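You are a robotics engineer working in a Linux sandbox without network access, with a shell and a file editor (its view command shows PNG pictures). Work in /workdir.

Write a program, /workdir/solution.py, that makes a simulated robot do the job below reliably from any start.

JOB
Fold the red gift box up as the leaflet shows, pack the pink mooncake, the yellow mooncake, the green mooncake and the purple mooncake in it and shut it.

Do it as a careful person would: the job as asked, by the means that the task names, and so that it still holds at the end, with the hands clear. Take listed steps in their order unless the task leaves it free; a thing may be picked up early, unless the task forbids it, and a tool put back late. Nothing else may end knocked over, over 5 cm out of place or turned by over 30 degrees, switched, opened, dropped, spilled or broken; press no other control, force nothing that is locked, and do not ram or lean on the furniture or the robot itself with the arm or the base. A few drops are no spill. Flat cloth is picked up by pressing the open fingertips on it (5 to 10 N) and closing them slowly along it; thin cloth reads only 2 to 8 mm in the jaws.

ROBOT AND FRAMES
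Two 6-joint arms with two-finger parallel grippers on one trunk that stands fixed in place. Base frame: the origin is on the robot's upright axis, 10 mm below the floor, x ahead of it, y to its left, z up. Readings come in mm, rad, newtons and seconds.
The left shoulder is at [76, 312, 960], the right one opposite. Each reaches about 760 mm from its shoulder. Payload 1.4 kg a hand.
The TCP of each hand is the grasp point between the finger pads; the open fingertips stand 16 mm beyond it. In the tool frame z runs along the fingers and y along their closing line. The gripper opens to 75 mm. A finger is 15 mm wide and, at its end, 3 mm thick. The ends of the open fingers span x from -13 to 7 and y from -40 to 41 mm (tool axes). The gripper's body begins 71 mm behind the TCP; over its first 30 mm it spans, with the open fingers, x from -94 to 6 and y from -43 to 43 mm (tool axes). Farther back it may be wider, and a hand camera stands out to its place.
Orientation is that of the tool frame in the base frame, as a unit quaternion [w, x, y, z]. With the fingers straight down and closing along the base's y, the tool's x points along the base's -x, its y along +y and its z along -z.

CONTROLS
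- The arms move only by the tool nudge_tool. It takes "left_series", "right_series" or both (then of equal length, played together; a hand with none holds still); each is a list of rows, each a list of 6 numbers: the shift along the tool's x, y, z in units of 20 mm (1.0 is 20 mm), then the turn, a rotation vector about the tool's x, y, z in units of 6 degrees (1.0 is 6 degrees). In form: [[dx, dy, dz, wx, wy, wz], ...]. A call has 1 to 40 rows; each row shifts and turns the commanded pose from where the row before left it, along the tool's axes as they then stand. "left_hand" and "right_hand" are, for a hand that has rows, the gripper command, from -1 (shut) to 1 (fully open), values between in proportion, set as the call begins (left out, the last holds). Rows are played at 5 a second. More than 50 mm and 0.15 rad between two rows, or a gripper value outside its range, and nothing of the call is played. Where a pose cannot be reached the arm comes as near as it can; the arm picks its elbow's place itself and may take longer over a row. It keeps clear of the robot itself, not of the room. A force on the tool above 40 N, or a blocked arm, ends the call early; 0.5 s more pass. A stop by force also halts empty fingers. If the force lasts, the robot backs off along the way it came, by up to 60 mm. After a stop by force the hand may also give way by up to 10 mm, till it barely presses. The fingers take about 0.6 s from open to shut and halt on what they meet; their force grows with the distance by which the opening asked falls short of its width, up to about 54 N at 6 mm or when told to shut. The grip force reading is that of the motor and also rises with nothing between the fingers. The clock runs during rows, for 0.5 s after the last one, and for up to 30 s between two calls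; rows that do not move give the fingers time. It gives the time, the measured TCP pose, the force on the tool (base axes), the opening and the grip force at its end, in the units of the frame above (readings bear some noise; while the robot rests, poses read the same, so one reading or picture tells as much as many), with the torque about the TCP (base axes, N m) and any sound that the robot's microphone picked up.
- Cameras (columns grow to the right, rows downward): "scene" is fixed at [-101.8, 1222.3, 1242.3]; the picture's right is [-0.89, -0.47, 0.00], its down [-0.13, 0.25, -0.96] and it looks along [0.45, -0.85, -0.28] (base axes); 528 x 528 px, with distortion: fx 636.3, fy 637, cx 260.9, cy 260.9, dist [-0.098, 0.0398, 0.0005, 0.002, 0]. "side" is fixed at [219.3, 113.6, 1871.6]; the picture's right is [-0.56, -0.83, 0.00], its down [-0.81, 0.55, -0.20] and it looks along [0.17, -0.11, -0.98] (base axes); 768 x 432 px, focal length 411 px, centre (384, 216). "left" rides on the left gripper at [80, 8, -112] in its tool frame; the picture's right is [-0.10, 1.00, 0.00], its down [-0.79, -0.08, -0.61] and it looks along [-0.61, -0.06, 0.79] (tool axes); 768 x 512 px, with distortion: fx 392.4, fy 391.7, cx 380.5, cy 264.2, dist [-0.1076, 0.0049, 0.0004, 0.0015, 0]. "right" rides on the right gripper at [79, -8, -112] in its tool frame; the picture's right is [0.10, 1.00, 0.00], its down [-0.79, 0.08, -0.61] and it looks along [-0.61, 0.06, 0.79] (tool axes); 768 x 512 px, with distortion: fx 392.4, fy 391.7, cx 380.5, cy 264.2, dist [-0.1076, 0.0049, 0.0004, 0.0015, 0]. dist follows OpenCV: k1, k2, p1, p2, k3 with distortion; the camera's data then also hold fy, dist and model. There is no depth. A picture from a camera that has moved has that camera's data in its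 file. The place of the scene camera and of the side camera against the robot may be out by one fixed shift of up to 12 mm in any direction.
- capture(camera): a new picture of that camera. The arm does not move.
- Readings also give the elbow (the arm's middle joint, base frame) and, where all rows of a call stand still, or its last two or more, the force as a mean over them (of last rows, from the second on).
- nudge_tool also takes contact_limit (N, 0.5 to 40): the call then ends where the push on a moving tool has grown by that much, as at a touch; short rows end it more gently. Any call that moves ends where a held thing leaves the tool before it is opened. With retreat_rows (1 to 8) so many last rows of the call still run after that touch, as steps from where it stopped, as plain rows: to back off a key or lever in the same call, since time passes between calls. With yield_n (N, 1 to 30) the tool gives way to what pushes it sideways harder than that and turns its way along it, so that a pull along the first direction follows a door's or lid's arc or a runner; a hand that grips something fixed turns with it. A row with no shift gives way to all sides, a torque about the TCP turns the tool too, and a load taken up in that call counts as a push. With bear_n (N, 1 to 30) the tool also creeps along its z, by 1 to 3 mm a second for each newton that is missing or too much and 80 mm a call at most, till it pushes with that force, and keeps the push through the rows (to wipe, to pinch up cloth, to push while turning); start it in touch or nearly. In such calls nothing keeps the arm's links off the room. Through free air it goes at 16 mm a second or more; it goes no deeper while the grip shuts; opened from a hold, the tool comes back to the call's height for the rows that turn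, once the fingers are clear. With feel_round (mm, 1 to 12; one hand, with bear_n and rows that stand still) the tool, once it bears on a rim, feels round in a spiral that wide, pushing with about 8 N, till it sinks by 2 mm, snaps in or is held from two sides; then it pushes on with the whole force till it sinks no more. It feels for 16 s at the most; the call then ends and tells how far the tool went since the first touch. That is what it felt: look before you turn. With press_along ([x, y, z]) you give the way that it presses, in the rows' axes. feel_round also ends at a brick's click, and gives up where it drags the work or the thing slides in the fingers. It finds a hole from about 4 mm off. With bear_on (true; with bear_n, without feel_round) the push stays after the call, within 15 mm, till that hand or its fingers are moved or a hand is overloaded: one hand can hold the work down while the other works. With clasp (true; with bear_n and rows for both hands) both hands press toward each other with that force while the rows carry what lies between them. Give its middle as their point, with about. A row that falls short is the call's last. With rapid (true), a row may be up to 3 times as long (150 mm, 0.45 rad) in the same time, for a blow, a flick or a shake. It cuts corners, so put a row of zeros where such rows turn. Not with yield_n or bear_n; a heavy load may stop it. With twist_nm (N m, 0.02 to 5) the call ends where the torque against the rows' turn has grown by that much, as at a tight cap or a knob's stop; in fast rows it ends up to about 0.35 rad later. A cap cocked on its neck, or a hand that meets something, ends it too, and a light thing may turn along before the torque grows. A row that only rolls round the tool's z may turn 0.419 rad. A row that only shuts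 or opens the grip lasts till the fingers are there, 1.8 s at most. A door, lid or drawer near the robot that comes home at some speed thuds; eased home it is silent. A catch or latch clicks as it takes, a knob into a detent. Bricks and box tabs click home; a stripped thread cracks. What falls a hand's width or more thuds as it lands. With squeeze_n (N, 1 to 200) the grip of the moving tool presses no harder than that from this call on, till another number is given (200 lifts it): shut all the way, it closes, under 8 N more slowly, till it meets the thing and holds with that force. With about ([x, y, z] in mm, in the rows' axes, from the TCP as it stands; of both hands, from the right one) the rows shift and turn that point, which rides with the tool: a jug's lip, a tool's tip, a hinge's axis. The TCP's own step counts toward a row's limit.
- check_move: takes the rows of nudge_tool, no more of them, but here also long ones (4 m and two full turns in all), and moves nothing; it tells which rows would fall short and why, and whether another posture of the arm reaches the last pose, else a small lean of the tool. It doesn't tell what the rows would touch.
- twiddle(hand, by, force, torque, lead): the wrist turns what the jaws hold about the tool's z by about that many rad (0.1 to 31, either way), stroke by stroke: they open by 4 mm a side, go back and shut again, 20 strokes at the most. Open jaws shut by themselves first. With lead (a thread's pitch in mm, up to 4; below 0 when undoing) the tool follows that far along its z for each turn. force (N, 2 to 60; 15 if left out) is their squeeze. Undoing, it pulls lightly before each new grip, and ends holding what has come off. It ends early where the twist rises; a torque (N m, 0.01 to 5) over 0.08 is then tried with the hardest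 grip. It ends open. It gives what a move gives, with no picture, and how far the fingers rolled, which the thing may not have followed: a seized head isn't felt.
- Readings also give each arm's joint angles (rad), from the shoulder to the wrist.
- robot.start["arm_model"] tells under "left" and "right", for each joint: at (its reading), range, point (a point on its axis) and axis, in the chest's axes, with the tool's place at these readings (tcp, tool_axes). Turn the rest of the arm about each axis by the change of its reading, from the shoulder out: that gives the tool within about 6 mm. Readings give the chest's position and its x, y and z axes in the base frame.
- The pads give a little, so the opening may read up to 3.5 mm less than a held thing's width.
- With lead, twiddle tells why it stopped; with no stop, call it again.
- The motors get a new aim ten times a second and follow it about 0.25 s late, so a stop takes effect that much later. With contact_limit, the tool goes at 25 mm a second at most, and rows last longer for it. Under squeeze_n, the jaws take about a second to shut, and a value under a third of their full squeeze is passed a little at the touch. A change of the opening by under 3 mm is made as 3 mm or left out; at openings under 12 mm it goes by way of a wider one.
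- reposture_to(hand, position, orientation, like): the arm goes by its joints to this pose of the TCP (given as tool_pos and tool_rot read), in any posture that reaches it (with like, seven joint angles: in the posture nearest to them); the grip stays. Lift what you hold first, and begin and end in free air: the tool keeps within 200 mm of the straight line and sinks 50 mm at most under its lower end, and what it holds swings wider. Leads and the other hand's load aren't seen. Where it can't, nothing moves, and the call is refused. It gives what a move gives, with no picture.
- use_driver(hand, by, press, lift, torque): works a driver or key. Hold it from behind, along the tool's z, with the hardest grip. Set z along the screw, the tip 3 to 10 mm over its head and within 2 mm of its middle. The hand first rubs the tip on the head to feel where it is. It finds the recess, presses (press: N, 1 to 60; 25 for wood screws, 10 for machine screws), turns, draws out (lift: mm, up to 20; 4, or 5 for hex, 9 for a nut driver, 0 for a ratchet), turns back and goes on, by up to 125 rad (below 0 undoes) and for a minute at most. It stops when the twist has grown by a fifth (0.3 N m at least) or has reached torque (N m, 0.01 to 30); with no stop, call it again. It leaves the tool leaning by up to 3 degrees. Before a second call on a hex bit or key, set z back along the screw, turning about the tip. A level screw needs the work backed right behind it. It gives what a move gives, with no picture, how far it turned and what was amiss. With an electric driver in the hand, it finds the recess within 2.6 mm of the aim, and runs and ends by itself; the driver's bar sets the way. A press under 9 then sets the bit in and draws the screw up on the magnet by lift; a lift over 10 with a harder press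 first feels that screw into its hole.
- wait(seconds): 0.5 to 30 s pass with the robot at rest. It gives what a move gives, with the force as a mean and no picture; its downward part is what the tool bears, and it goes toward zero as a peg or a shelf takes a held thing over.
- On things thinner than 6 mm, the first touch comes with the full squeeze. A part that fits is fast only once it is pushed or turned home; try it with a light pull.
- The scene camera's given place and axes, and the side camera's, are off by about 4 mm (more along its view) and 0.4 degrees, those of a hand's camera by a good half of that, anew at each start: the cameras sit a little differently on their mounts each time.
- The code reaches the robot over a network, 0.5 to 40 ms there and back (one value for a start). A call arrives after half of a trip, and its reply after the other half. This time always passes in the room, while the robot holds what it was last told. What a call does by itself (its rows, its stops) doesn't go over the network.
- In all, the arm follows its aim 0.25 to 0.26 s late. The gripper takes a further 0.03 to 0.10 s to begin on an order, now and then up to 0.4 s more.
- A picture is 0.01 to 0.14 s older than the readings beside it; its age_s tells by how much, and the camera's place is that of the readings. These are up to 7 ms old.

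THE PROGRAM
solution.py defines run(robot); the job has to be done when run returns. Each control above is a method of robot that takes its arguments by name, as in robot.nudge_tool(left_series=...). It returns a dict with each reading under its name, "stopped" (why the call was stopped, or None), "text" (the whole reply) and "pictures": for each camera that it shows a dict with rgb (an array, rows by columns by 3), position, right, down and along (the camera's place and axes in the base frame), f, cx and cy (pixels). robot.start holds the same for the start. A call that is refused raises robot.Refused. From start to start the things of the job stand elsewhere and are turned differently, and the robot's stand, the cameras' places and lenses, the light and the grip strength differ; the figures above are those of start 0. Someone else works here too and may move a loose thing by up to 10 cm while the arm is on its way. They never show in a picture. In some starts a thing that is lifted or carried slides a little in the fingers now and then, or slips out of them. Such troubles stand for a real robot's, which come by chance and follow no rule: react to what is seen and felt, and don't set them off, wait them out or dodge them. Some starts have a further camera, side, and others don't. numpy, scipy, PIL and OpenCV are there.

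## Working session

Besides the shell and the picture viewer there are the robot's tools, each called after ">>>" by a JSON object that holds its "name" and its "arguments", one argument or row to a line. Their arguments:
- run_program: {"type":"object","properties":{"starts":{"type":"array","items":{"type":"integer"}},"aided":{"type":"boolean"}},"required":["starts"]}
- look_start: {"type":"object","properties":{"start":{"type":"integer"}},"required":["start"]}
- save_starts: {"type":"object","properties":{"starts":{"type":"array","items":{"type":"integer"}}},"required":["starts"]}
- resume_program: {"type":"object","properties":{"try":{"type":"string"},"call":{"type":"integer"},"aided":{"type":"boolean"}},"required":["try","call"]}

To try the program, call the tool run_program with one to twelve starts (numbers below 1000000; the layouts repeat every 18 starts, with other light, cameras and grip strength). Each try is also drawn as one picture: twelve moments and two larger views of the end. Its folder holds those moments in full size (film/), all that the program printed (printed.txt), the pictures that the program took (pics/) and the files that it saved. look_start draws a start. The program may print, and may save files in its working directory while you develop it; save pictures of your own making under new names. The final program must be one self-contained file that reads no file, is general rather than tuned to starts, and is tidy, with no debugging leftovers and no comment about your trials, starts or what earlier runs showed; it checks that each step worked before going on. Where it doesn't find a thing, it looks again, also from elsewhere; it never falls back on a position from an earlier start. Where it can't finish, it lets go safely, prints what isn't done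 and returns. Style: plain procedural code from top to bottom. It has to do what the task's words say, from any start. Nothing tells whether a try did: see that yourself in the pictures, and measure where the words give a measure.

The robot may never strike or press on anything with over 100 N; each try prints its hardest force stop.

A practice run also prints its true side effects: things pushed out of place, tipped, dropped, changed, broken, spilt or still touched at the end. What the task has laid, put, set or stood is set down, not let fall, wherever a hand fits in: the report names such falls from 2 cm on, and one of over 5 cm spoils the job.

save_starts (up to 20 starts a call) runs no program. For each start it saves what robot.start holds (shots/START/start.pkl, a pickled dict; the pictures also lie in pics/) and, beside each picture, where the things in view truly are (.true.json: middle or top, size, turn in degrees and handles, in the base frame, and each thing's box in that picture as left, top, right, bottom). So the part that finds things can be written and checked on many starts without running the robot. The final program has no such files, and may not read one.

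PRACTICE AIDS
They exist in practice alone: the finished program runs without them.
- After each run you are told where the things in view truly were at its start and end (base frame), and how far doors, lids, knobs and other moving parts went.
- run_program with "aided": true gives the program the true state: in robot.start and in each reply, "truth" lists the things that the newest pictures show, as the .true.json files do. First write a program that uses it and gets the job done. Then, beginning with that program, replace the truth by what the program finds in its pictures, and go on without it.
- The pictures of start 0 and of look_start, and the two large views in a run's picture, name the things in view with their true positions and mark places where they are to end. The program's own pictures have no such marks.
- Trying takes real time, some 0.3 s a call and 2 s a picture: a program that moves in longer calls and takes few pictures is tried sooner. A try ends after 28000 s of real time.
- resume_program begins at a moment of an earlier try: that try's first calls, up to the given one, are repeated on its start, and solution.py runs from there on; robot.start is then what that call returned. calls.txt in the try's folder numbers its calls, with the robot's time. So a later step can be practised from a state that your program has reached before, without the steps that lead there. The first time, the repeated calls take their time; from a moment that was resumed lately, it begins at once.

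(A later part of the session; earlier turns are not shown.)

```bash
cd /workdir && ls && wc -l src/*.py && cat src/a_core.py
```

```text
ba.py
cl.py
dry.py
exp
fitflat.py
fits013.pkl
fl.py
kfit.py
kin.py
ld.py
lib0.py
lib1.py
m.py
mk.py
o
pics
runs
shots
sim.py
solution.py
src
start0
sur.py
t.py
t2.py
tips.py
tl.py
truth18.pkl
util.py
v
  338 src/a_core.py
  176 src/b_see.py
  303 src/c_steps.py
   24 src/d_pack.py
   69 src/e_lid.py
  109 src/z_dev.py
 1019 total
"""Fold the red gift box as its leaflet shows, pack the four mooncakes and shut it.

Lengths are in mm. The box frame has its origin on the table under the middle of the box's
floor, with u to the box's right and v toward its lid.
"""
import cv2
import numpy as np
from scipy.ndimage import map_coordinates
from scipy.optimize import least_squares
from scipy.spatial.transform import Rotation

HANDS = ("left", "right")
SIDE = {"left": -1, "right": 1}
OTHER = {"left": "right", "right": "left"}


class Unfinished(Exception):
    """A step that cannot be completed."""


# ---------------------------------------------------------------- rotations

DOWN = np.diag([-1.0, 1.0, -1.0])


def rot(vector):
    return cv2.Rodrigues(np.asarray(vector, float))[0]


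def unrot(matrix):
    return Rotation.from_matrix(matrix).as_rotvec()


def turn(axis, degrees):
    return rot(np.eye(3)["xyz".index(axis)] * np.radians(degrees))


def cos(degrees):
    return np.cos(np.radians(degrees))


def sin(degrees):
    return np.sin(np.radians(degrees))


def wrap(degrees, period=360):
    return (degrees + period / 2) % period - period / 2


# ---------------------------------------------------------------- the blank

CARD = 2.5


def cut_blank():
    """Each panel's parent, a point on its crease, the way it extends from there, and its outline."""
    def both(half):
        return half + [(-u, v) for u, v in half[::-1]]

    panels = {
        "floor": (None, None, None, both([(88.5, -64), (88.5, 64)])),
        "front wall": ("floor", (0, -64), (0, -1), both([(4, -113), (12.5, -122.7), (86, -122.7), (86, -64)])),
        "back wall": ("floor", (0, 64), (0, 1), both([(86, 64), (86, 122.7)])),
        "lid": ("back wall", (0, 122.7), (0, 1), both([(78, 122.7), (78, 246.3)])),
        "tuck flap": ("lid", (0, 246.3), (0, 1), both([(73, 246.3), (73, 280), (70, 290), (62, 297.5), (52, 300.3)])),
    }
    ear = [(85.2, 68.2), (141.5, 68.2), (145.7, 72.5), (145.7, 104.6), (120.7, 118.4), (85.2, 120.7)]
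    wing = [(77.5, 125), (87, 127.3), (97, 134), (107, 144.6), (117, 159.7), (126.6, 178.4), (126.6, 224.3),
            (77.5, 241.5)]
    for side, s in SIDE.items():
        for name, parent, outline in (
                ("outer wall", "floor", [(88.5, -66.3), (146.5, -66.3), (146.5, 66.3), (88.5, 66.3)]),
                ("wall top", side + " outer wall", [(146.5, -61.8), (153, -61.8), (153, 61.8), (146.5, 61.8)]),
                ("inner wall", side + " wall top", [(153, -61.6), (210.3, -58.7), (210.3, 58.7), (153, 61.6)]),
                ("front ear", "front wall", [(u, -v) for u, v in ear]),
                ("back ear", "back wall", ear),
                ("lid wing", "lid", wing)):
            panels[f"{side} {name}"] = (parent, (s * outline[0][0], 0), (s, 0), [(s * u, v) for u, v in outline])
    return panels


PANELS = cut_blank()
CREASES = list(PANELS)[1:]

# ---------------------------------------------------------------- what the pictures tell
# One vector holds the box's place (x, y, table height, heading in degrees), its creases' angles
# (degrees), each arm's errors (joint zeros, then its mount's shift and tilt, then its camera's
# tilt, in mrad and mm), each fixed camera's errors, and the leeway granted to the newest picture.

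BOX = np.arange(4)
FOLD = {name: 4 + i for i, name in enumerate(CREASES)}
ERRORS = {"left": np.arange(20, 35), "right": np.arange(35, 50), "scene": np.arange(50, 56), "side": np.arange(56, 62)}
LEEWAY = np.arange(62, 68)
ARM_DOUBT = [30, 30, 30, 60, 50, 60, 8, 5, 5, 10, 15, 5, 4, 4, 4]
CAMERA_DOUBT = [8, 8, 8, 7, 7, 7]
ARM_USUAL = [0, 0, 0, 0, 0, 0, 7, 0, 0, 0, -18, 0, 0, 0, 0]
belief = np.r_[np.zeros(20), ARM_USUAL * 2, np.zeros(18)]
covariance = np.diag(np.r_[30, 30, 20, 5, [0.01] * 16, ARM_DOUBT * 2, CAMERA_DOUBT * 2, [1] * 6] ** 2.0)


def doubt(indices, amount):
    """Allow for these figures having changed by about this much."""
    covariance[indices, indices] += np.square(amount)


def angle(crease):
    return belief[FOLD[crease]]


def panel_frames(state):
    """For each panel, the rotation and shift that take its flat outline into the base frame."""
    frames = {"floor": (turn("z", state[3]), state[:3] + [0, 0, CARD / 2])}
    for name in CREASES:
        parent, crease, way, _ = PANELS[name]
        rotation, shift = frames[parent]
        fold = rot(np.array([way[1], -way[0], 0]) * np.radians(state[FOLD[name]]))
        crease = np.array([*crease, 0])
        frames[name] = (rotation @ fold, shift + rotation @ (crease - fold @ crease))
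    return frames


# ---------------------------------------------------------------- the arms
# A pose is the place of the point between the fingers' ends, and the tool's axes.

TIP = 16
SINKING = 80  # mm a second at most
JOINT_LOW = np.array([-2.583, -1.535, 0.035, -1.535, 0.035, -2.059])
JOINT_HIGH = np.array([3.019, 2.059, 3.054, 1.535, 3.106, 2.059])
STIFFNESS = np.array([80, 80, 80, 10, 10, 10]) * 1000.0  # N mm per rad
FRICTION = np.array([6, 19, 14, 15, 15, 17]) / 1000      # rad that a joint trails its aim
SAG = np.array([0, -2, -2, 0, 0, 0]) / 1000              # rad
PLAY = np.array([4, 3, 0, 3.5, 4.5, 4]) / 1000           # rad that a link trails its motor
FLEX = np.array([0, 1.8, 0.5, 21, 16, 0]) / 1000         # rad per N m of the arm's own weight
arms = {hand: {} for hand in HANDS}
notes = {"clicks": 0}


def forward(hand, joints):
    """The nominal pose at these joint angles, and the torque of the arm's weight on each joint."""
    s = -SIDE[hand]
    points = np.array([[60, 0, 919], [80, 0, 960], [80, 0, 1224], [325, 0, 1284], [364.5, 0, 1210], [325, 0, 1175],
                       [281, 0, 1027.7]]) + [0, 300 * s, 0]
    axes = np.array([[0, 0, -s], [0, 1, 0], [0, 1, 0], [0, 1, 0], [s, 0, 0], [0, 0, s]], float)
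    tool = DOWN
    for i, change in enumerate(joints - np.array([0, 0, 1, 1, 1, 0]) * np.pi / 2):
        step = rot(axes[i] * change)
        points[i + 1:] = points[i] + (points[i + 1:] - points[i]) @ step.T
        axes[i + 1:] = axes[i + 1:] @ step.T
        tool = step @ tool
    centres = np.array([points[0], points[1:3].mean(0), points[2:4].mean(0), points[3], points[4],
                        points[6] + tool @ [-30, 0, -120]])
    borne = np.triu(np.ones((6, 6))) * [0, 11.8, 9.8, 4.4, 3.9, 7.8]
    moment = (borne @ centres - borne.sum(1)[:, None] * points[:6]) / 1000
    return points[6], tool, moment[:, 0] * axes[:, 1] - moment[:, 1] * axes[:, 0]


def inverse(hand, place, tool):
    """The nominal joint angles for a pose, and how far they are from a limit (below 0: out of reach)."""
    s = -SIDE[hand]
    wrist = place + tool @ [-44, 0, -182.3] - [60, 300 * s, 960]
    bearing = np.arctan2(wrist[1], wrist[0])
    local = rot([0, 0, -bearing]) @ tool @ DOWN
    pitch = np.arctan2(local[0, 2], local[2, 2])
    roll = -np.arcsin(np.clip(local[1, 2], -1, 1))
    spin = np.arctan2(local[1, 0], local[1, 1])
    out, up = np.hypot(wrist[0], wrist[1]) - 20 + 74 * np.sin(pitch), wrist[2] + 74 * np.cos(pitch)
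    span, upper, fore = np.hypot(out, up), 264, np.hypot(245, 60)
    bend = np.arccos(np.clip((span ** 2 - upper ** 2 - fore ** 2) / (2 * upper * fore), -1, 1))
    shoulder = np.arctan2(out, up) - np.arctan2(fore * np.sin(bend), upper + fore * np.cos(bend))
    elbow = bend + np.arctan2(60, 245)
    joints = np.array([-s * bearing, shoulder, elbow, np.pi + pitch - shoulder - elbow, np.pi / 2 + s * roll, s * spin])
    return joints, min((joints - JOINT_LOW).min(), (JOINT_HIGH - joints).min(), (512 - span) / 100)


def true_pose(hand, joints, drift, state):
    """Where the hand really is when its joints read so, having last moved the way of drift."""
    error = state[ERRORS[hand]]
    place, tool, _ = forward(hand, joints + error[:6] / 1000 + FLEX * forward(hand, joints)[2] - PLAY * drift)
    mount, tilt = np.array([60, -300 * SIDE[hand], 920]), rot(error[9:12] / 1000)
    return mount + error[6:9] + tilt @ (place - mount), tilt @ tool


def joints_for(hand, place, tool, *_):
    """The joint readings that really bring the hand to a pose, and how far they are from a limit."""
    error = belief[ERRORS[hand]]
    mount, tilt = np.array([60, -300 * SIDE[hand], 920]), rot(error[9:12] / 1000)
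    joints, margin = inverse(hand, mount + tilt.T @ (place - mount - error[6:9]), tilt.T @ tool)
    stretched = margin < min((joints - JOINT_LOW).min(), (JOINT_HIGH - joints).min())
    joints = joints - error[:6] / 1000
    joints -= FLEX * forward(hand, joints)[2]
    return joints, min((joints - JOINT_LOW).min(), (JOINT_HIGH - joints).min(), margin if stretched else np.inf)


def take_readings(reply):
    notes["clicks"] += sum(line.count("click") for line in reply.get("text", "").splitlines() if line.startswith("heard"))
    for hand, arm in arms.items():
        tool = Rotation.from_quat(np.roll(reply[hand + "_tool_rot"], -1)).as_matrix()
        arm["read"] = (np.array(reply[hand + "_tool_pos"]) + TIP * tool[:, 2], tool)
        arm["joints"] = inverse(hand, *arm["read"])[0]
        arm["force"] = np.array(reply[hand + "_contact_force"])
        arm["torque"] = np.array(reply[hand + "_wrist_torque"])
        arm["gap"] = reply[hand + "_finger_gap"]


def where(hand):
    return true_pose(hand, arms[hand]["joints"], arms[hand]["drift"], belief)


def aim_of(hand):
    return true_pose(hand, arms[hand]["aim"], 0, belief)


def start_afresh(robot):
    """Tell both hands to be where they have got to, so that their commands are known again after a stop."""
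    for hand, arm in arms.items():
        place, tool = arm["read"]
        arm.update(told=arm["read"], aim=arm["joints"], drift=np.zeros(6), push=np.zeros(3))
        try:
            robot.reposture_to(hand=hand, position=(place - TIP * tool[:, 2]).tolist(), like=np.insert(arm["joints"], 2, 0).tolist(),
                               orientation=np.roll(Rotation.from_matrix(tool).as_quat(), 1).tolist())
        except robot.Refused as refusal:
            say('REFUSED', refusal)


def command_for(hand, place, tool, push, lead):
    """The pose to tell a soft arm so that it gets to this one and pushes with this force.

    lead is 1 to make up for the joints' friction, 0 to let it hold them where they are.
    """
    arm = arms[hand]
    joints = np.clip(joints_for(hand, place, tool)[0], JOINT_LOW, JOINT_HIGH)
    arm["drift"] = np.clip(arm["drift"] + 8 * lead * (joints - arm["aim"]) / FRICTION, -1, 1)
    arm["aim"], arm["push"] = joints, push
    told = joints + SAG + (lead * FRICTION + PLAY) * arm["drift"]
    if push.any():
        here = forward(hand, joints)[0]
        told += [(forward(hand, joints + step)[0] - here) @ push for step in np.eye(6) * 1e-4] / STIFFNESS * 1e4
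    return forward(hand, np.clip(told, JOINT_LOW + 0.01, JOINT_HIGH - 0.01))[:2]


def blend(first, second, share):
    return first[0] + (second[0] - first[0]) * share, first[1] @ rot(unrot(first[1].T @ second[1]) * share)


def steps_between(first, second, length, swing):
    return int(max(np.linalg.norm(second[0] - first[0]) / length,
                   np.linalg.norm(unrot(first[1].T @ second[1])) / swing)) + 1


def move(robot, ways, speed=150, rest=0.0, gap=None, lead=1, **options):
    """Move hands, in step, through their lists of a place, the tool's axes and the push (N) to give there."""
    poses = {hand: [(*aim_of(hand), arms[hand]["push"])] for hand in ways}
    for goals in zip(*ways.values()):
        legs = {hand: (poses[hand][-1], goal) for hand, goal in zip(ways, goals)}
        count = max(max(steps_between(old, new, speed / 5, 0.12), int(np.linalg.norm(new[2] - old[2]) / 10) + 1,
                        int((old[0][2] - new[0][2]) / (SINKING / 5)) + 1) for old, new in legs.values())
        for hand, (old, new) in legs.items():
            poses[hand] += [(*blend(old, new, share), old[2] + (new[2] - old[2]) * share)
                            for share in np.linspace(0, 1, count + 1)[1:]]
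    for hand in ways:
        if min(joints_for(hand, *pose)[1] for pose in poses[hand][1:]) < -0.25:
            raise Unfinished(f"the {hand} hand cannot reach far enough")
    rows = {hand: [] for hand in ways}
    for goals in list(zip(*poses.values()))[1:]:
        legs = {hand: (arms[hand]["told"], command_for(hand, *goal, lead)) for hand, goal in zip(ways, goals)}
        parts = max(steps_between(*leg, 46, 0.145) for leg in legs.values())
        for hand, leg in legs.items():
            for part in range(parts):
                (old, old_tool), (new, new_tool) = arms[hand]["told"], blend(*leg, (part + 1) / parts)
                shift = old_tool.T @ (new - TIP * new_tool[:, 2] - old + TIP * old_tool[:, 2])
                rows[hand].append(np.r_[shift / 20, np.degrees(unrot(old_tool.T @ new_tool)) / 6].tolist())
                arms[hand]["told"] = (new, new_tool)
    for hand in ways:
        rows[hand] += [[0.0] * 6] * round(rest * 5)
        if gap is not None:
            options[hand + "_hand"] = gap / 37.5 - 1
    for first in range(0, len(rows[hand]), 40):
        reply = robot.nudge_tool(**{hand + "_series": rows[hand][first:first + 40] for hand in ways}, **options)
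        take_readings(reply)
        if reply["stopped"] or "out of reach" in reply["text"]:
            start_afresh(robot)
            if "left the tool" in (reply["stopped"] or ""):
                break
            raise Unfinished(reply["stopped"] or "a hand could not get to where it was sent")
    return reply


def grip(robot, hand, gap, squeeze=200, seconds=0.8):
    """Open or shut a hand that stands still; give the reply."""
    reply = robot.nudge_tool(**{hand + "_series": [[0.0] * 6] * round(seconds * 5), hand + "_hand": gap / 37.5 - 1},
                             squeeze_n=squeeze)
    take_readings(reply)
    if reply["stopped"]:
        start_afresh(robot)
    return reply


def sole(tool):
    """How far the lowest corner of the shut fingers' end lies below its middle."""
    return np.array([0, 0, 5.5 * abs(tool[2, 0]) + 3 * abs(tool[2, 1])])


def box_pose(hand, place, attitude=(0, 0, 0), push=(0, 0, 0), jaw=0):
    """A goal in the box frame, mirrored for the left hand so that u counts toward the hand's own side.

    The attitude is in degrees: from pointing down with the jaws closing along u, the hand spins (its
    camera outward), leans (its fingers inward) and rakes (its fingers toward the lid). The point
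    placed lies jaw mm along the closing line, toward the outer finger.
    """
    (spin, lean, rake), s, heading = attitude, SIDE[hand], turn("z", belief[3])
    tool = heading @ turn("z", 90) @ turn("x", s * lean) @ turn("y", -rake) @ turn("z", s * spin) @ DOWN
    mirrored = heading * [s, 1, 1]
    return belief[:3] + mirrored @ place + s * jaw * tool[:, 1] + sole(tool), tool, mirrored @ push


def in_box(hand):
    """Where the fingers' end is, in the same mirrored box frame."""
    place, tool = where(hand)
    return turn("z", -belief[3]) @ (place - sole(tool) - belief[:3]) * [SIDE[hand], 1, 1]


def go(robot, hands, *goals, **options):
    """Move one hand, or both alike, through goals given as for box_pose."""
    hands = [hands] if hands in HANDS else hands
    move(robot, {hand: [box_pose(hand, *goal) for goal in goals] for hand in hands}, **options)


def shifted(hand, pose, shift=(0, 0, 0), push=(0, 0, 0)):
    """A goal that lies this far from a pose, in the mirrored box frame."""
    mirrored = turn("z", belief[3]) * [SIDE[hand], 1, 1]
    return pose[0] + mirrored @ shift, pose[1], mirrored @ push


def hinged(pose, v, z, degrees, push=(0, 0, 0)):
    """A goal that is a pose swung, top toward the box's front, about a line along u."""
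    heading = turn("z", belief[3])
    centre, swing = belief[:3] + heading @ [0, v, z], heading @ turn("x", degrees) @ heading.T
    return centre + swing @ (pose[0] - centre), swing @ pose[1], heading @ push
```

```bash
cd /workdir && cat src/b_see.py && cat src/z_dev.py
```

```text
# ---------------------------------------------------------------- seeing

def corners(xs, ys, zs):
    return np.array([(x, y, z) for x in xs for y in ys for z in zs], float)


FINGER_SECTIONS = [corners((x, 6), (0, y), (z,)) for x, y, z in ((-5, 3, 0), (-32, 8, -28), (-45, 12, -38), (-95, 24, -66))]
HAND_BODY = [corners((-95, 6), (-62, 62), (-66, -105)), corners((-80, -8), (-36, 36), (-100, -270)),
             corners((68, 104), (-18, 18), (-124, -158)), corners((-10, 80), (-8, 8), (-135, -160))]


def hand_solids(hand):
    """Convex pieces that cover a hand and its forearm as they now stand."""
    place, tool = where(hand)
    fingers = [(np.vstack(pair) + [0, arms[hand]["gap"] / 2, 0]) * [1, s, 1]
               for s in (-1, 1) for pair in zip(FINGER_SECTIONS, FINGER_SECTIONS[1:])]
    solids = [place + piece @ tool.T for piece in fingers + HAND_BODY]
    swing, shoulder = np.degrees(arms[hand]["joints"][:2])
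    mount = np.array([60, -300 * SIDE[hand], 960])
    elbow = mount + turn("z", SIDE[hand] * swing) @ [20 + 264 * sin(shoulder), 0, 264 * cos(shoulder)]
    cube = corners(*[(-45, 45)] * 3)
    return solids + [np.vstack([elbow + cube, end + cube]) for end in (mount, place + tool @ [-44, 0, -182] + [0, 0, 70])]


def camera_pose(shot, state):
    """The camera's real place and axes for a picture."""
    error, leeway = state[ERRORS[shot["camera"]]], state[LEEWAY]
    axes = np.array([shot["right"], shot["down"], shot["along"]]).T
    if shot["camera"] not in HANDS:
        return shot["position"] + error[:3] + leeway[:3], rot(error[3:] / 1000) @ axes
    read_place, read_tool = shot["read"]
    place, tool = true_pose(shot["camera"], shot["joints"], shot["drift"], state)
    tool = tool @ rot(leeway[3:] * 0.004)
    return (place + leeway[:3] * shot["leeway"] + tool @ (read_tool.T @ (shot["position"] - read_place) + shot["mount"]),
            tool @ rot(error[12:] / 1000) @ read_tool.T @ axes)


def project(shot, pose, points):
    """Pixels of base-frame points; those far outside the view stay outside it."""
    local = (points - pose[0]) @ pose[1]
    depth = np.maximum(local[..., 2], 5)
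    x, y = local[..., 0] / depth, local[..., 1] / depth
    if shot.get("dist") is not None:
        k1, k2, p1, p2, k3 = shot["dist"]
        near = np.sqrt(np.minimum(1, 2.2 / (x * x + y * y + 1e-9)))
        a, b = x * near, y * near
        r = a * a + b * b
        gain = 1 + k1 * r + k2 * r ** 2 + k3 * r ** 3
        x, y = x * gain + 2 * p1 * a * b + p2 * (r + 2 * a * a), y * gain + p1 * (r + 2 * b * b) + 2 * p2 * a * b
    return np.stack([shot["f"] * x + shot["cx"], shot.get("fy", shot["f"]) * y + shot["cy"]], -1)


def pick(image, pixels, outside=0):
    return map_coordinates(image, [pixels[..., 1], pixels[..., 0]], output=float, order=1, cval=outside)


def redness(rgb):
    smooth = cv2.GaussianBlur(rgb.astype(np.float32), (0, 0), 0.7)
    return (smooth[..., 0] - smooth[..., 1:].max(-1)) / (smooth[..., 0] + 25)


def develop(camera, picture):
    """Add to a picture where it is red, how far each pixel is from a red edge, and what the arms hide."""
    shot = dict(picture, camera=camera, position=np.array(picture["position"], float))
    if camera in HANDS:
        arm = arms[camera]
        shot.update(read=arm["read"], joints=arm["joints"], drift=arm["drift"], mount=arm.get("mount", np.zeros(3)),
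                    leeway=4 if arm["push"].any() else 1)
    pose = camera_pose(shot, belief)
    hidden = np.zeros(shot["rgb"].shape[:2], np.uint8)
    for hand in HANDS:
        for solid in hand_solids(hand)[:7 if hand == camera else None]:
            if ((solid - pose[0]) @ pose[1][:, 2]).max() > 20:
                cv2.fillConvexPoly(hidden, cv2.convexHull(np.int32(project(shot, pose, solid))), 1)
    shot["hidden"] = cv2.dilate(hidden, np.ones((21, 21) if camera in HANDS else (9, 9), np.uint8))
    shot["red"] = red = np.uint8(redness(shot["rgb"]) > 0.3)
    outside, inside = (cv2.distanceTransform(mask, cv2.DIST_L2, 5) for mask in (1 - red, red))
    shot["edge"] = cv2.GaussianBlur(np.clip(outside - inside + red - 0.5, -200, 200).astype(np.float32), (0, 0), 1)
    return shot


def photograph(robot, camera):
    return develop(camera, robot.capture(camera=camera)["pictures"][camera])


def rim_points(outline):
    """Points along a panel's edges, on both its faces."""
    outline = np.array(outline, float)
    points = np.vstack([np.linspace(a, b, int(np.linalg.norm(b - a) / 6) + 2)[1:-1]
                        for a, b in zip(outline, np.roll(outline, 1, 0))])
    return np.array([(u, v, z) for u, v in points for z in (-0.6, CARD / 2)])


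RIMS = {name: rim_points(panel[3]) for name, panel in PANELS.items()}


def silhouette(shot, state, scale=1.0):
    """The pixels that the card would cover."""
    pose, frames = camera_pose(shot, state), panel_frames(state)
    mask = np.zeros([int(size * scale) for size in shot["red"].shape], np.uint8)
    for name, (rotation, shift) in frames.items():
        faces = np.array([[(u, v, z) for u, v in PANELS[name][3]] for z in (-0.6, CARD / 2)])
        faces = np.int32(((project(shot, pose, faces @ rotation.T + shift) + 0.5) * scale - 0.5) * 8)
        for face in faces if name == "front wall" else [cv2.convexHull(faces.reshape(-1, 2))]:
            cv2.fillPoly(mask, [face], 1, shift=3)
    return mask


def rim_pixels(shot, state):
    frames = panel_frames(state)
    points = np.vstack([RIMS[name] @ rotation.T + shift for name, (rotation, shift) in frames.items()])
    return project(shot, camera_pose(shot, state), points)


def outline_in_view(shot, state):
    """Which rim points lie on the silhouette's edge, clear of slits and of the arms."""
    mask = cv2.morphologyEx(silhouette(shot, state), cv2.MORPH_CLOSE, np.ones((7, 7), np.uint8))
    pixels = rim_pixels(shot, state)
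    return (pick(cv2.blur(mask.astype(np.float32), (3, 3)), pixels, 1) < 0.85) & (pick(shot["hidden"], pixels, 1) == 0)


def agreement(shot, state):
    """The share of the expected outline that lies on a red edge, and how many points were in view."""
    misses = pick(shot["edge"], rim_pixels(shot, state)[outline_in_view(shot, state)])
    return (np.abs(misses) < 2.5).sum() / max(len(misses), 1), len(misses)


def fit(shots, free, guess=None, reaches=(24, 16, 10, 6, 4, 3, 2, 2)):
    """Adjust the free figures till the card's outline lies on the red edges; give them and their covariance."""
    free = np.r_[free, LEEWAY].astype(int)
    state = (belief if guess is None else guess).copy()
    prior = np.linalg.inv(covariance[np.ix_(free, free)])
    for reach in reaches:
        normal, pull = prior.copy(), prior @ (belief - state)[free]
        for shot in shots:
            seen = outline_in_view(shot, state)
            pixels = rim_pixels(shot, state)[seen]
            misses = pick(shot["edge"], pixels)
            slope = np.stack([(pick(shot["edge"], pixels + d, np.nan) - pick(shot["edge"], pixels - d, np.nan)) / 2
                              for d in np.eye(2)], -1)
            slope = np.nan_to_num(slope)
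            weight = 0.15 / (1 + (misses / reach) ** 2) ** 2
            weight *= pick(shot["hidden"], pixels - slope * misses[:, None], 1) == 0
            rates = np.stack([((rim_pixels(shot, state + 0.01 * step)[seen] - pixels) * slope).sum(1) * 100
                              for step in np.eye(len(state))[free]], 1)
            normal += rates.T @ (rates * weight[:, None])
            pull -= rates.T @ (misses * weight)
        state[free] += np.linalg.solve(normal, pull)
    return state, np.linalg.inv(normal)[:-6, :-6]


def accept(free, state, spread):
    belief[free] = state[free]
    covariance[free, :] = covariance[:, free] = 0
    covariance[np.ix_(free, free)] = spread


def find_fingertips(hand, picture):
    """How far a hand's camera sits from its stated place, from where it shows the open fingers' ends."""
    place, tool = arms[hand]["read"]
    pose = (np.array(picture["position"]), np.array([picture["right"], picture["down"], picture["along"]]).T)
    ends = np.array([place + tool @ [8.5, s * (arms[hand]["gap"] / 2 + 1), -2.5] for s in (-1, 1)])
    found = []
    for s, pixel in zip((-1, 1), project(picture, pose, ends)):
        zoom = np.array([[3, 0, 3 * (40 - pixel[0])], [0, 3, 3 * (28 - pixel[1])]])
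        patch = np.log(cv2.warpAffine(picture["rgb"].max(-1).astype(np.float32), zoom, (240, 222)) + 25)
        finger = np.zeros((90, 120), np.float32)
        shape = np.array([(-1.5, 0), (2, 0), (16, 22), (22, 40), (-5, 40), (-6, 22), (-5, 9)]) * [s, 1] + [20, 6]
        cv2.fillPoly(finger, [np.int32(shape * 3)], 1)
        finger = cv2.GaussianBlur(finger, (0, 0), 7.5) - cv2.GaussianBlur(finger, (0, 0), 2.1)
        best = cv2.minMaxLoc(cv2.matchTemplate(patch, finger - finger.mean(), cv2.TM_CCORR))[3]
        found.append(pixel + np.array(best) / 3 - [20, 22])
    result = least_squares(lambda shift: (project(picture, pose, ends - tool @ shift) - found).ravel(), np.zeros(3))
    return result.x if np.abs(result.fun).max() < 1.5 else None



# ======== development harness
import pickle as _pk, sys as _sys
np.set_printoptions(precision=1, suppress=True, linewidth=200)
D = dict(n=0, log=[], tr={}, shown={}, sur=False, quiet=False)
def say(*a):
    if D['sur']:
        if not D['quiet']: print(*a)
    else:
        with open('out.txt', 'a') as f: print(*a, file=f)
def _short(n): return ''.join(w[0] for w in n.replace('red gift box ', '').split()).upper()
def fmt(v, d=0): return '(' + ' '.join(('%.' + str(d) + 'f') % (round(x, d) + 0.) for x in v) + ')'
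def _state(full=False):
    o = []
    for n, t in D['tr'].items():
        if 'now' in t: s = '%d' % round(t['now'])
        elif 'yaw' in t and 'centre' in t: s = '%.0f,%.0f,%.0f/%.0f' % (*t['centre'], t['yaw']) + ('t%d' % t['tilt'] if t.get('tilt', 0) >= 1 else '')
        else: continue
        v = np.array([t['now']] if 'now' in t else [*t['centre'], t['yaw'], t.get('tilt', 0)])
        if (full and s != '0') or np.abs(v - D['shown'].get(n, 0)).max() > (1.5 if 'now' in t else 2.5): o.append(_short(n) + '=' + s); D['shown'][n] = v
    return ' '.join(sorted(o))
def _saved(): return _pk.dumps((belief, covariance, arms, D['n'], dict(D['tr'], off={'off': D['off']}) if 'off' in D else D['tr'], globals().get('notes')))
_MID = {'inner wall': (181.5, 0), 'front ear': (113.5, -91.8), 'back ear': (113.5, 91.8), 'wall top': (150, 0), 'outer wall': (117.6, 0), 'front wall': (0, -93), 'back wall': (0, 93), 'lid wing': (98.3, 186.3), 'lid': (0, 184.3), 'tuck flap': (0, 272)}
def _infer(truth):
    T = {t['name'][13:]: t for t in truth if 'now' in t}; B = D['tr'].get('red gift box')
    if D['sur'] or not T or not B or B.get('tilt', 0) > 1: return
    up = lambda n: [] if n == 'floor' else [n] + up(PANELS[n][0])
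    hid = sorted({p for n in T for p in up(n)} - set(T))
    if not hid: return
    st = np.zeros(68); st[:4] = *B['centre'][:2], B['centre'][2] - 1.25, B['yaw']
    for n in CREASES: st[FOLD[n]] = true_angle(n)
    ix = [FOLD[n] for n in hid]; x0 = st[ix].copy()
    def res(x):
        st[ix] = x; F = panel_frames(st); r = [(x - x0) * .03]
        for n, t in T.items():
            u, v = _MID[n.replace('left ', '').replace('right ', '')]; r.append(F[n][0] @ [-u if 'left' in n else u, v, 0] + F[n][1] - t['centre'])
        return np.concatenate(r)
    for n, x, o in zip(hid, least_squares(res, x0, max_nfev=8).x, x0):
        if abs(x - o) > 3: D['tr']['red gift box ' + n] = dict(name=n, now=x)
class _Spy:
    def __init__(o, r):
        o.r = r; o.start = r.start; o.Refused = r.Refused; o.keep(r.start, 0)
    def keep(o, r, n=1):
        D['n'] += n; D['last'] = r
        for t in r.get('truth') or []: D['tr'][t['name']] = t
        _infer(r.get('truth') or [])
        if not D['sur']: D['log'].append(dict(r, n=D['n'], saved=_saved()))
        s = [l for l in (r.get('text') or '').split('\n') if 'of reach' in l or 'sound' in l or 'heard' in l or 'click' in l or 'thud' in l]
        if s and n: say('   SOUND', s)
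        return r
    def __getattr__(o, k): return lambda **a: o.keep(getattr(o.r, k)(**a))
_move = move
def move(robot, ways, **k):
    f = _sys._getframe(1)
    while f.f_code.co_name in ('go',): f = f.f_back
    n = len(list(ways.values())[0])
    if D.get('split') and n > 1 and f.f_code.co_name in D['split']:
        for i in range(n): r = move(robot, {h: w[i:i + 1] for h, w in ways.items()}, **dict(k, rest=k.get('rest', 0) * (i == n - 1)))
        return r
    try: return _move(robot, ways, **k)
    finally:
        o = []
        for h in ways:
            B = turn('z', -belief[3]) * np.array([[SIDE[h]], [1], [1]]); a = B @ (aim_of(h)[0] - sole(aim_of(h)[1]) - belief[:3]); m = min(joints_for(h, *w)[1] for w in ways[h])
            o += [h[0] + fmt(a) + 'e' + fmt(in_box(h) - a) + 'F' + fmt(B @ arms[h]['force']) + ('g%.1f/%.0f' % (arms[h]['gap'], D['last'].get(h + '_gripper_force', 0)) if 1 < arms[h]['gap'] < 74 else '') + ('LIM%.2f' % m if m < .02 else '')]
        say(D['n'], f.f_code.co_name[:7], *o, _state(), D['last'].get('hits', ''), (D['last'].get('stopped') or '')[:70])
        if D['sur']: robot.r.shot('%d' % D['n'])
_grip = grip
def grip(robot, h, *a, **k):
    r = _grip(robot, h, *a, **k); say(D['n'], 'grip', h[0], a, fmt(in_box(h)), 'g%.1f/%.0f' % (arms[h]['gap'], r.get(h + '_gripper_force', 0)), _state(), r['stopped'] or ''); return r
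def true_angle(n): return D["tr"].get("red gift box " + n, {}).get("now") or 0
def from_truth(folds=True):
    t = D['tr']['red gift box']; belief[:4] = *t['centre'][:2], t['centre'][2] - 1.25, t['yaw']
    for n in CREASES if folds else (): belief[FOLD[n]] = true_angle(n) or 0
def refresh():
    if 'off' not in D:
        b = belief[:4].copy(); from_truth(); D['off'] = b - belief[:4]
    z = belief[2]; from_truth(); belief[:4] += D['off']; belief[2] = z
def snap(robot, *cams):
    if not D['sur']:
        for c in cams: robot.capture(camera=c)
def begin(robot):
    from_truth()
    if D['sur']: return park(robot, HANDS)
    for h in HANDS: arms[h]['mount'] = find_fingertips(h, robot.start['pictures'][h])
    park(robot, HANDS)
    for c in ('side', 'scene'): accept(np.r_[BOX, 20:62], *fit([photograph(robot, c)], np.r_[BOX, 20:62]))
    for h in HANDS: calibrate(robot, h)
    say('belief', belief[:4])
_run = globals().get('run')
def run(robot):
    take_readings(robot.start) if 'left_tool_pos' in robot.start else None
    if globals().get('SAVED'):
        import zlib; here = np.r_[robot.start['left_tool_pos'], robot.start['right_tool_pos']] if 'left_tool_pos' in robot.start else 0
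        b, c, a, D['n'], D['tr'], nt = _pk.loads(zlib.decompress(min(SAVED, key=lambda s: np.linalg.norm(np.array(s[0]) - here))[1])); belief[:] = b; covariance[:] = c; arms.update(a)
        if nt: notes.update(nt)
        D.update(D['tr'].pop('off', {}))
        if 'left_tool_pos' in robot.start: take_readings(robot.start)
    else:
        for arm in arms.values(): arm.update(told=arm['read'], aim=arm['joints'], drift=np.zeros(6), push=np.zeros(3))
    robot = _Spy(robot)
    try: main(robot)
    except Unfinished as e: say('UNFINISHED', e)
    finally:
        say('END t=%.0f' % D['last'].get('t', 0), _state(True))
        if not D['sur']:
            for e in D['log']:
                e['pictures'] = {c: dict(p, rgb=cv2.imencode('.jpg', p['rgb'], [1, 96])[1]) for c, p in (e.get('pictures') or {}).items()}
            _pk.dump(D['log'], open('log.pkl', 'wb'))
```

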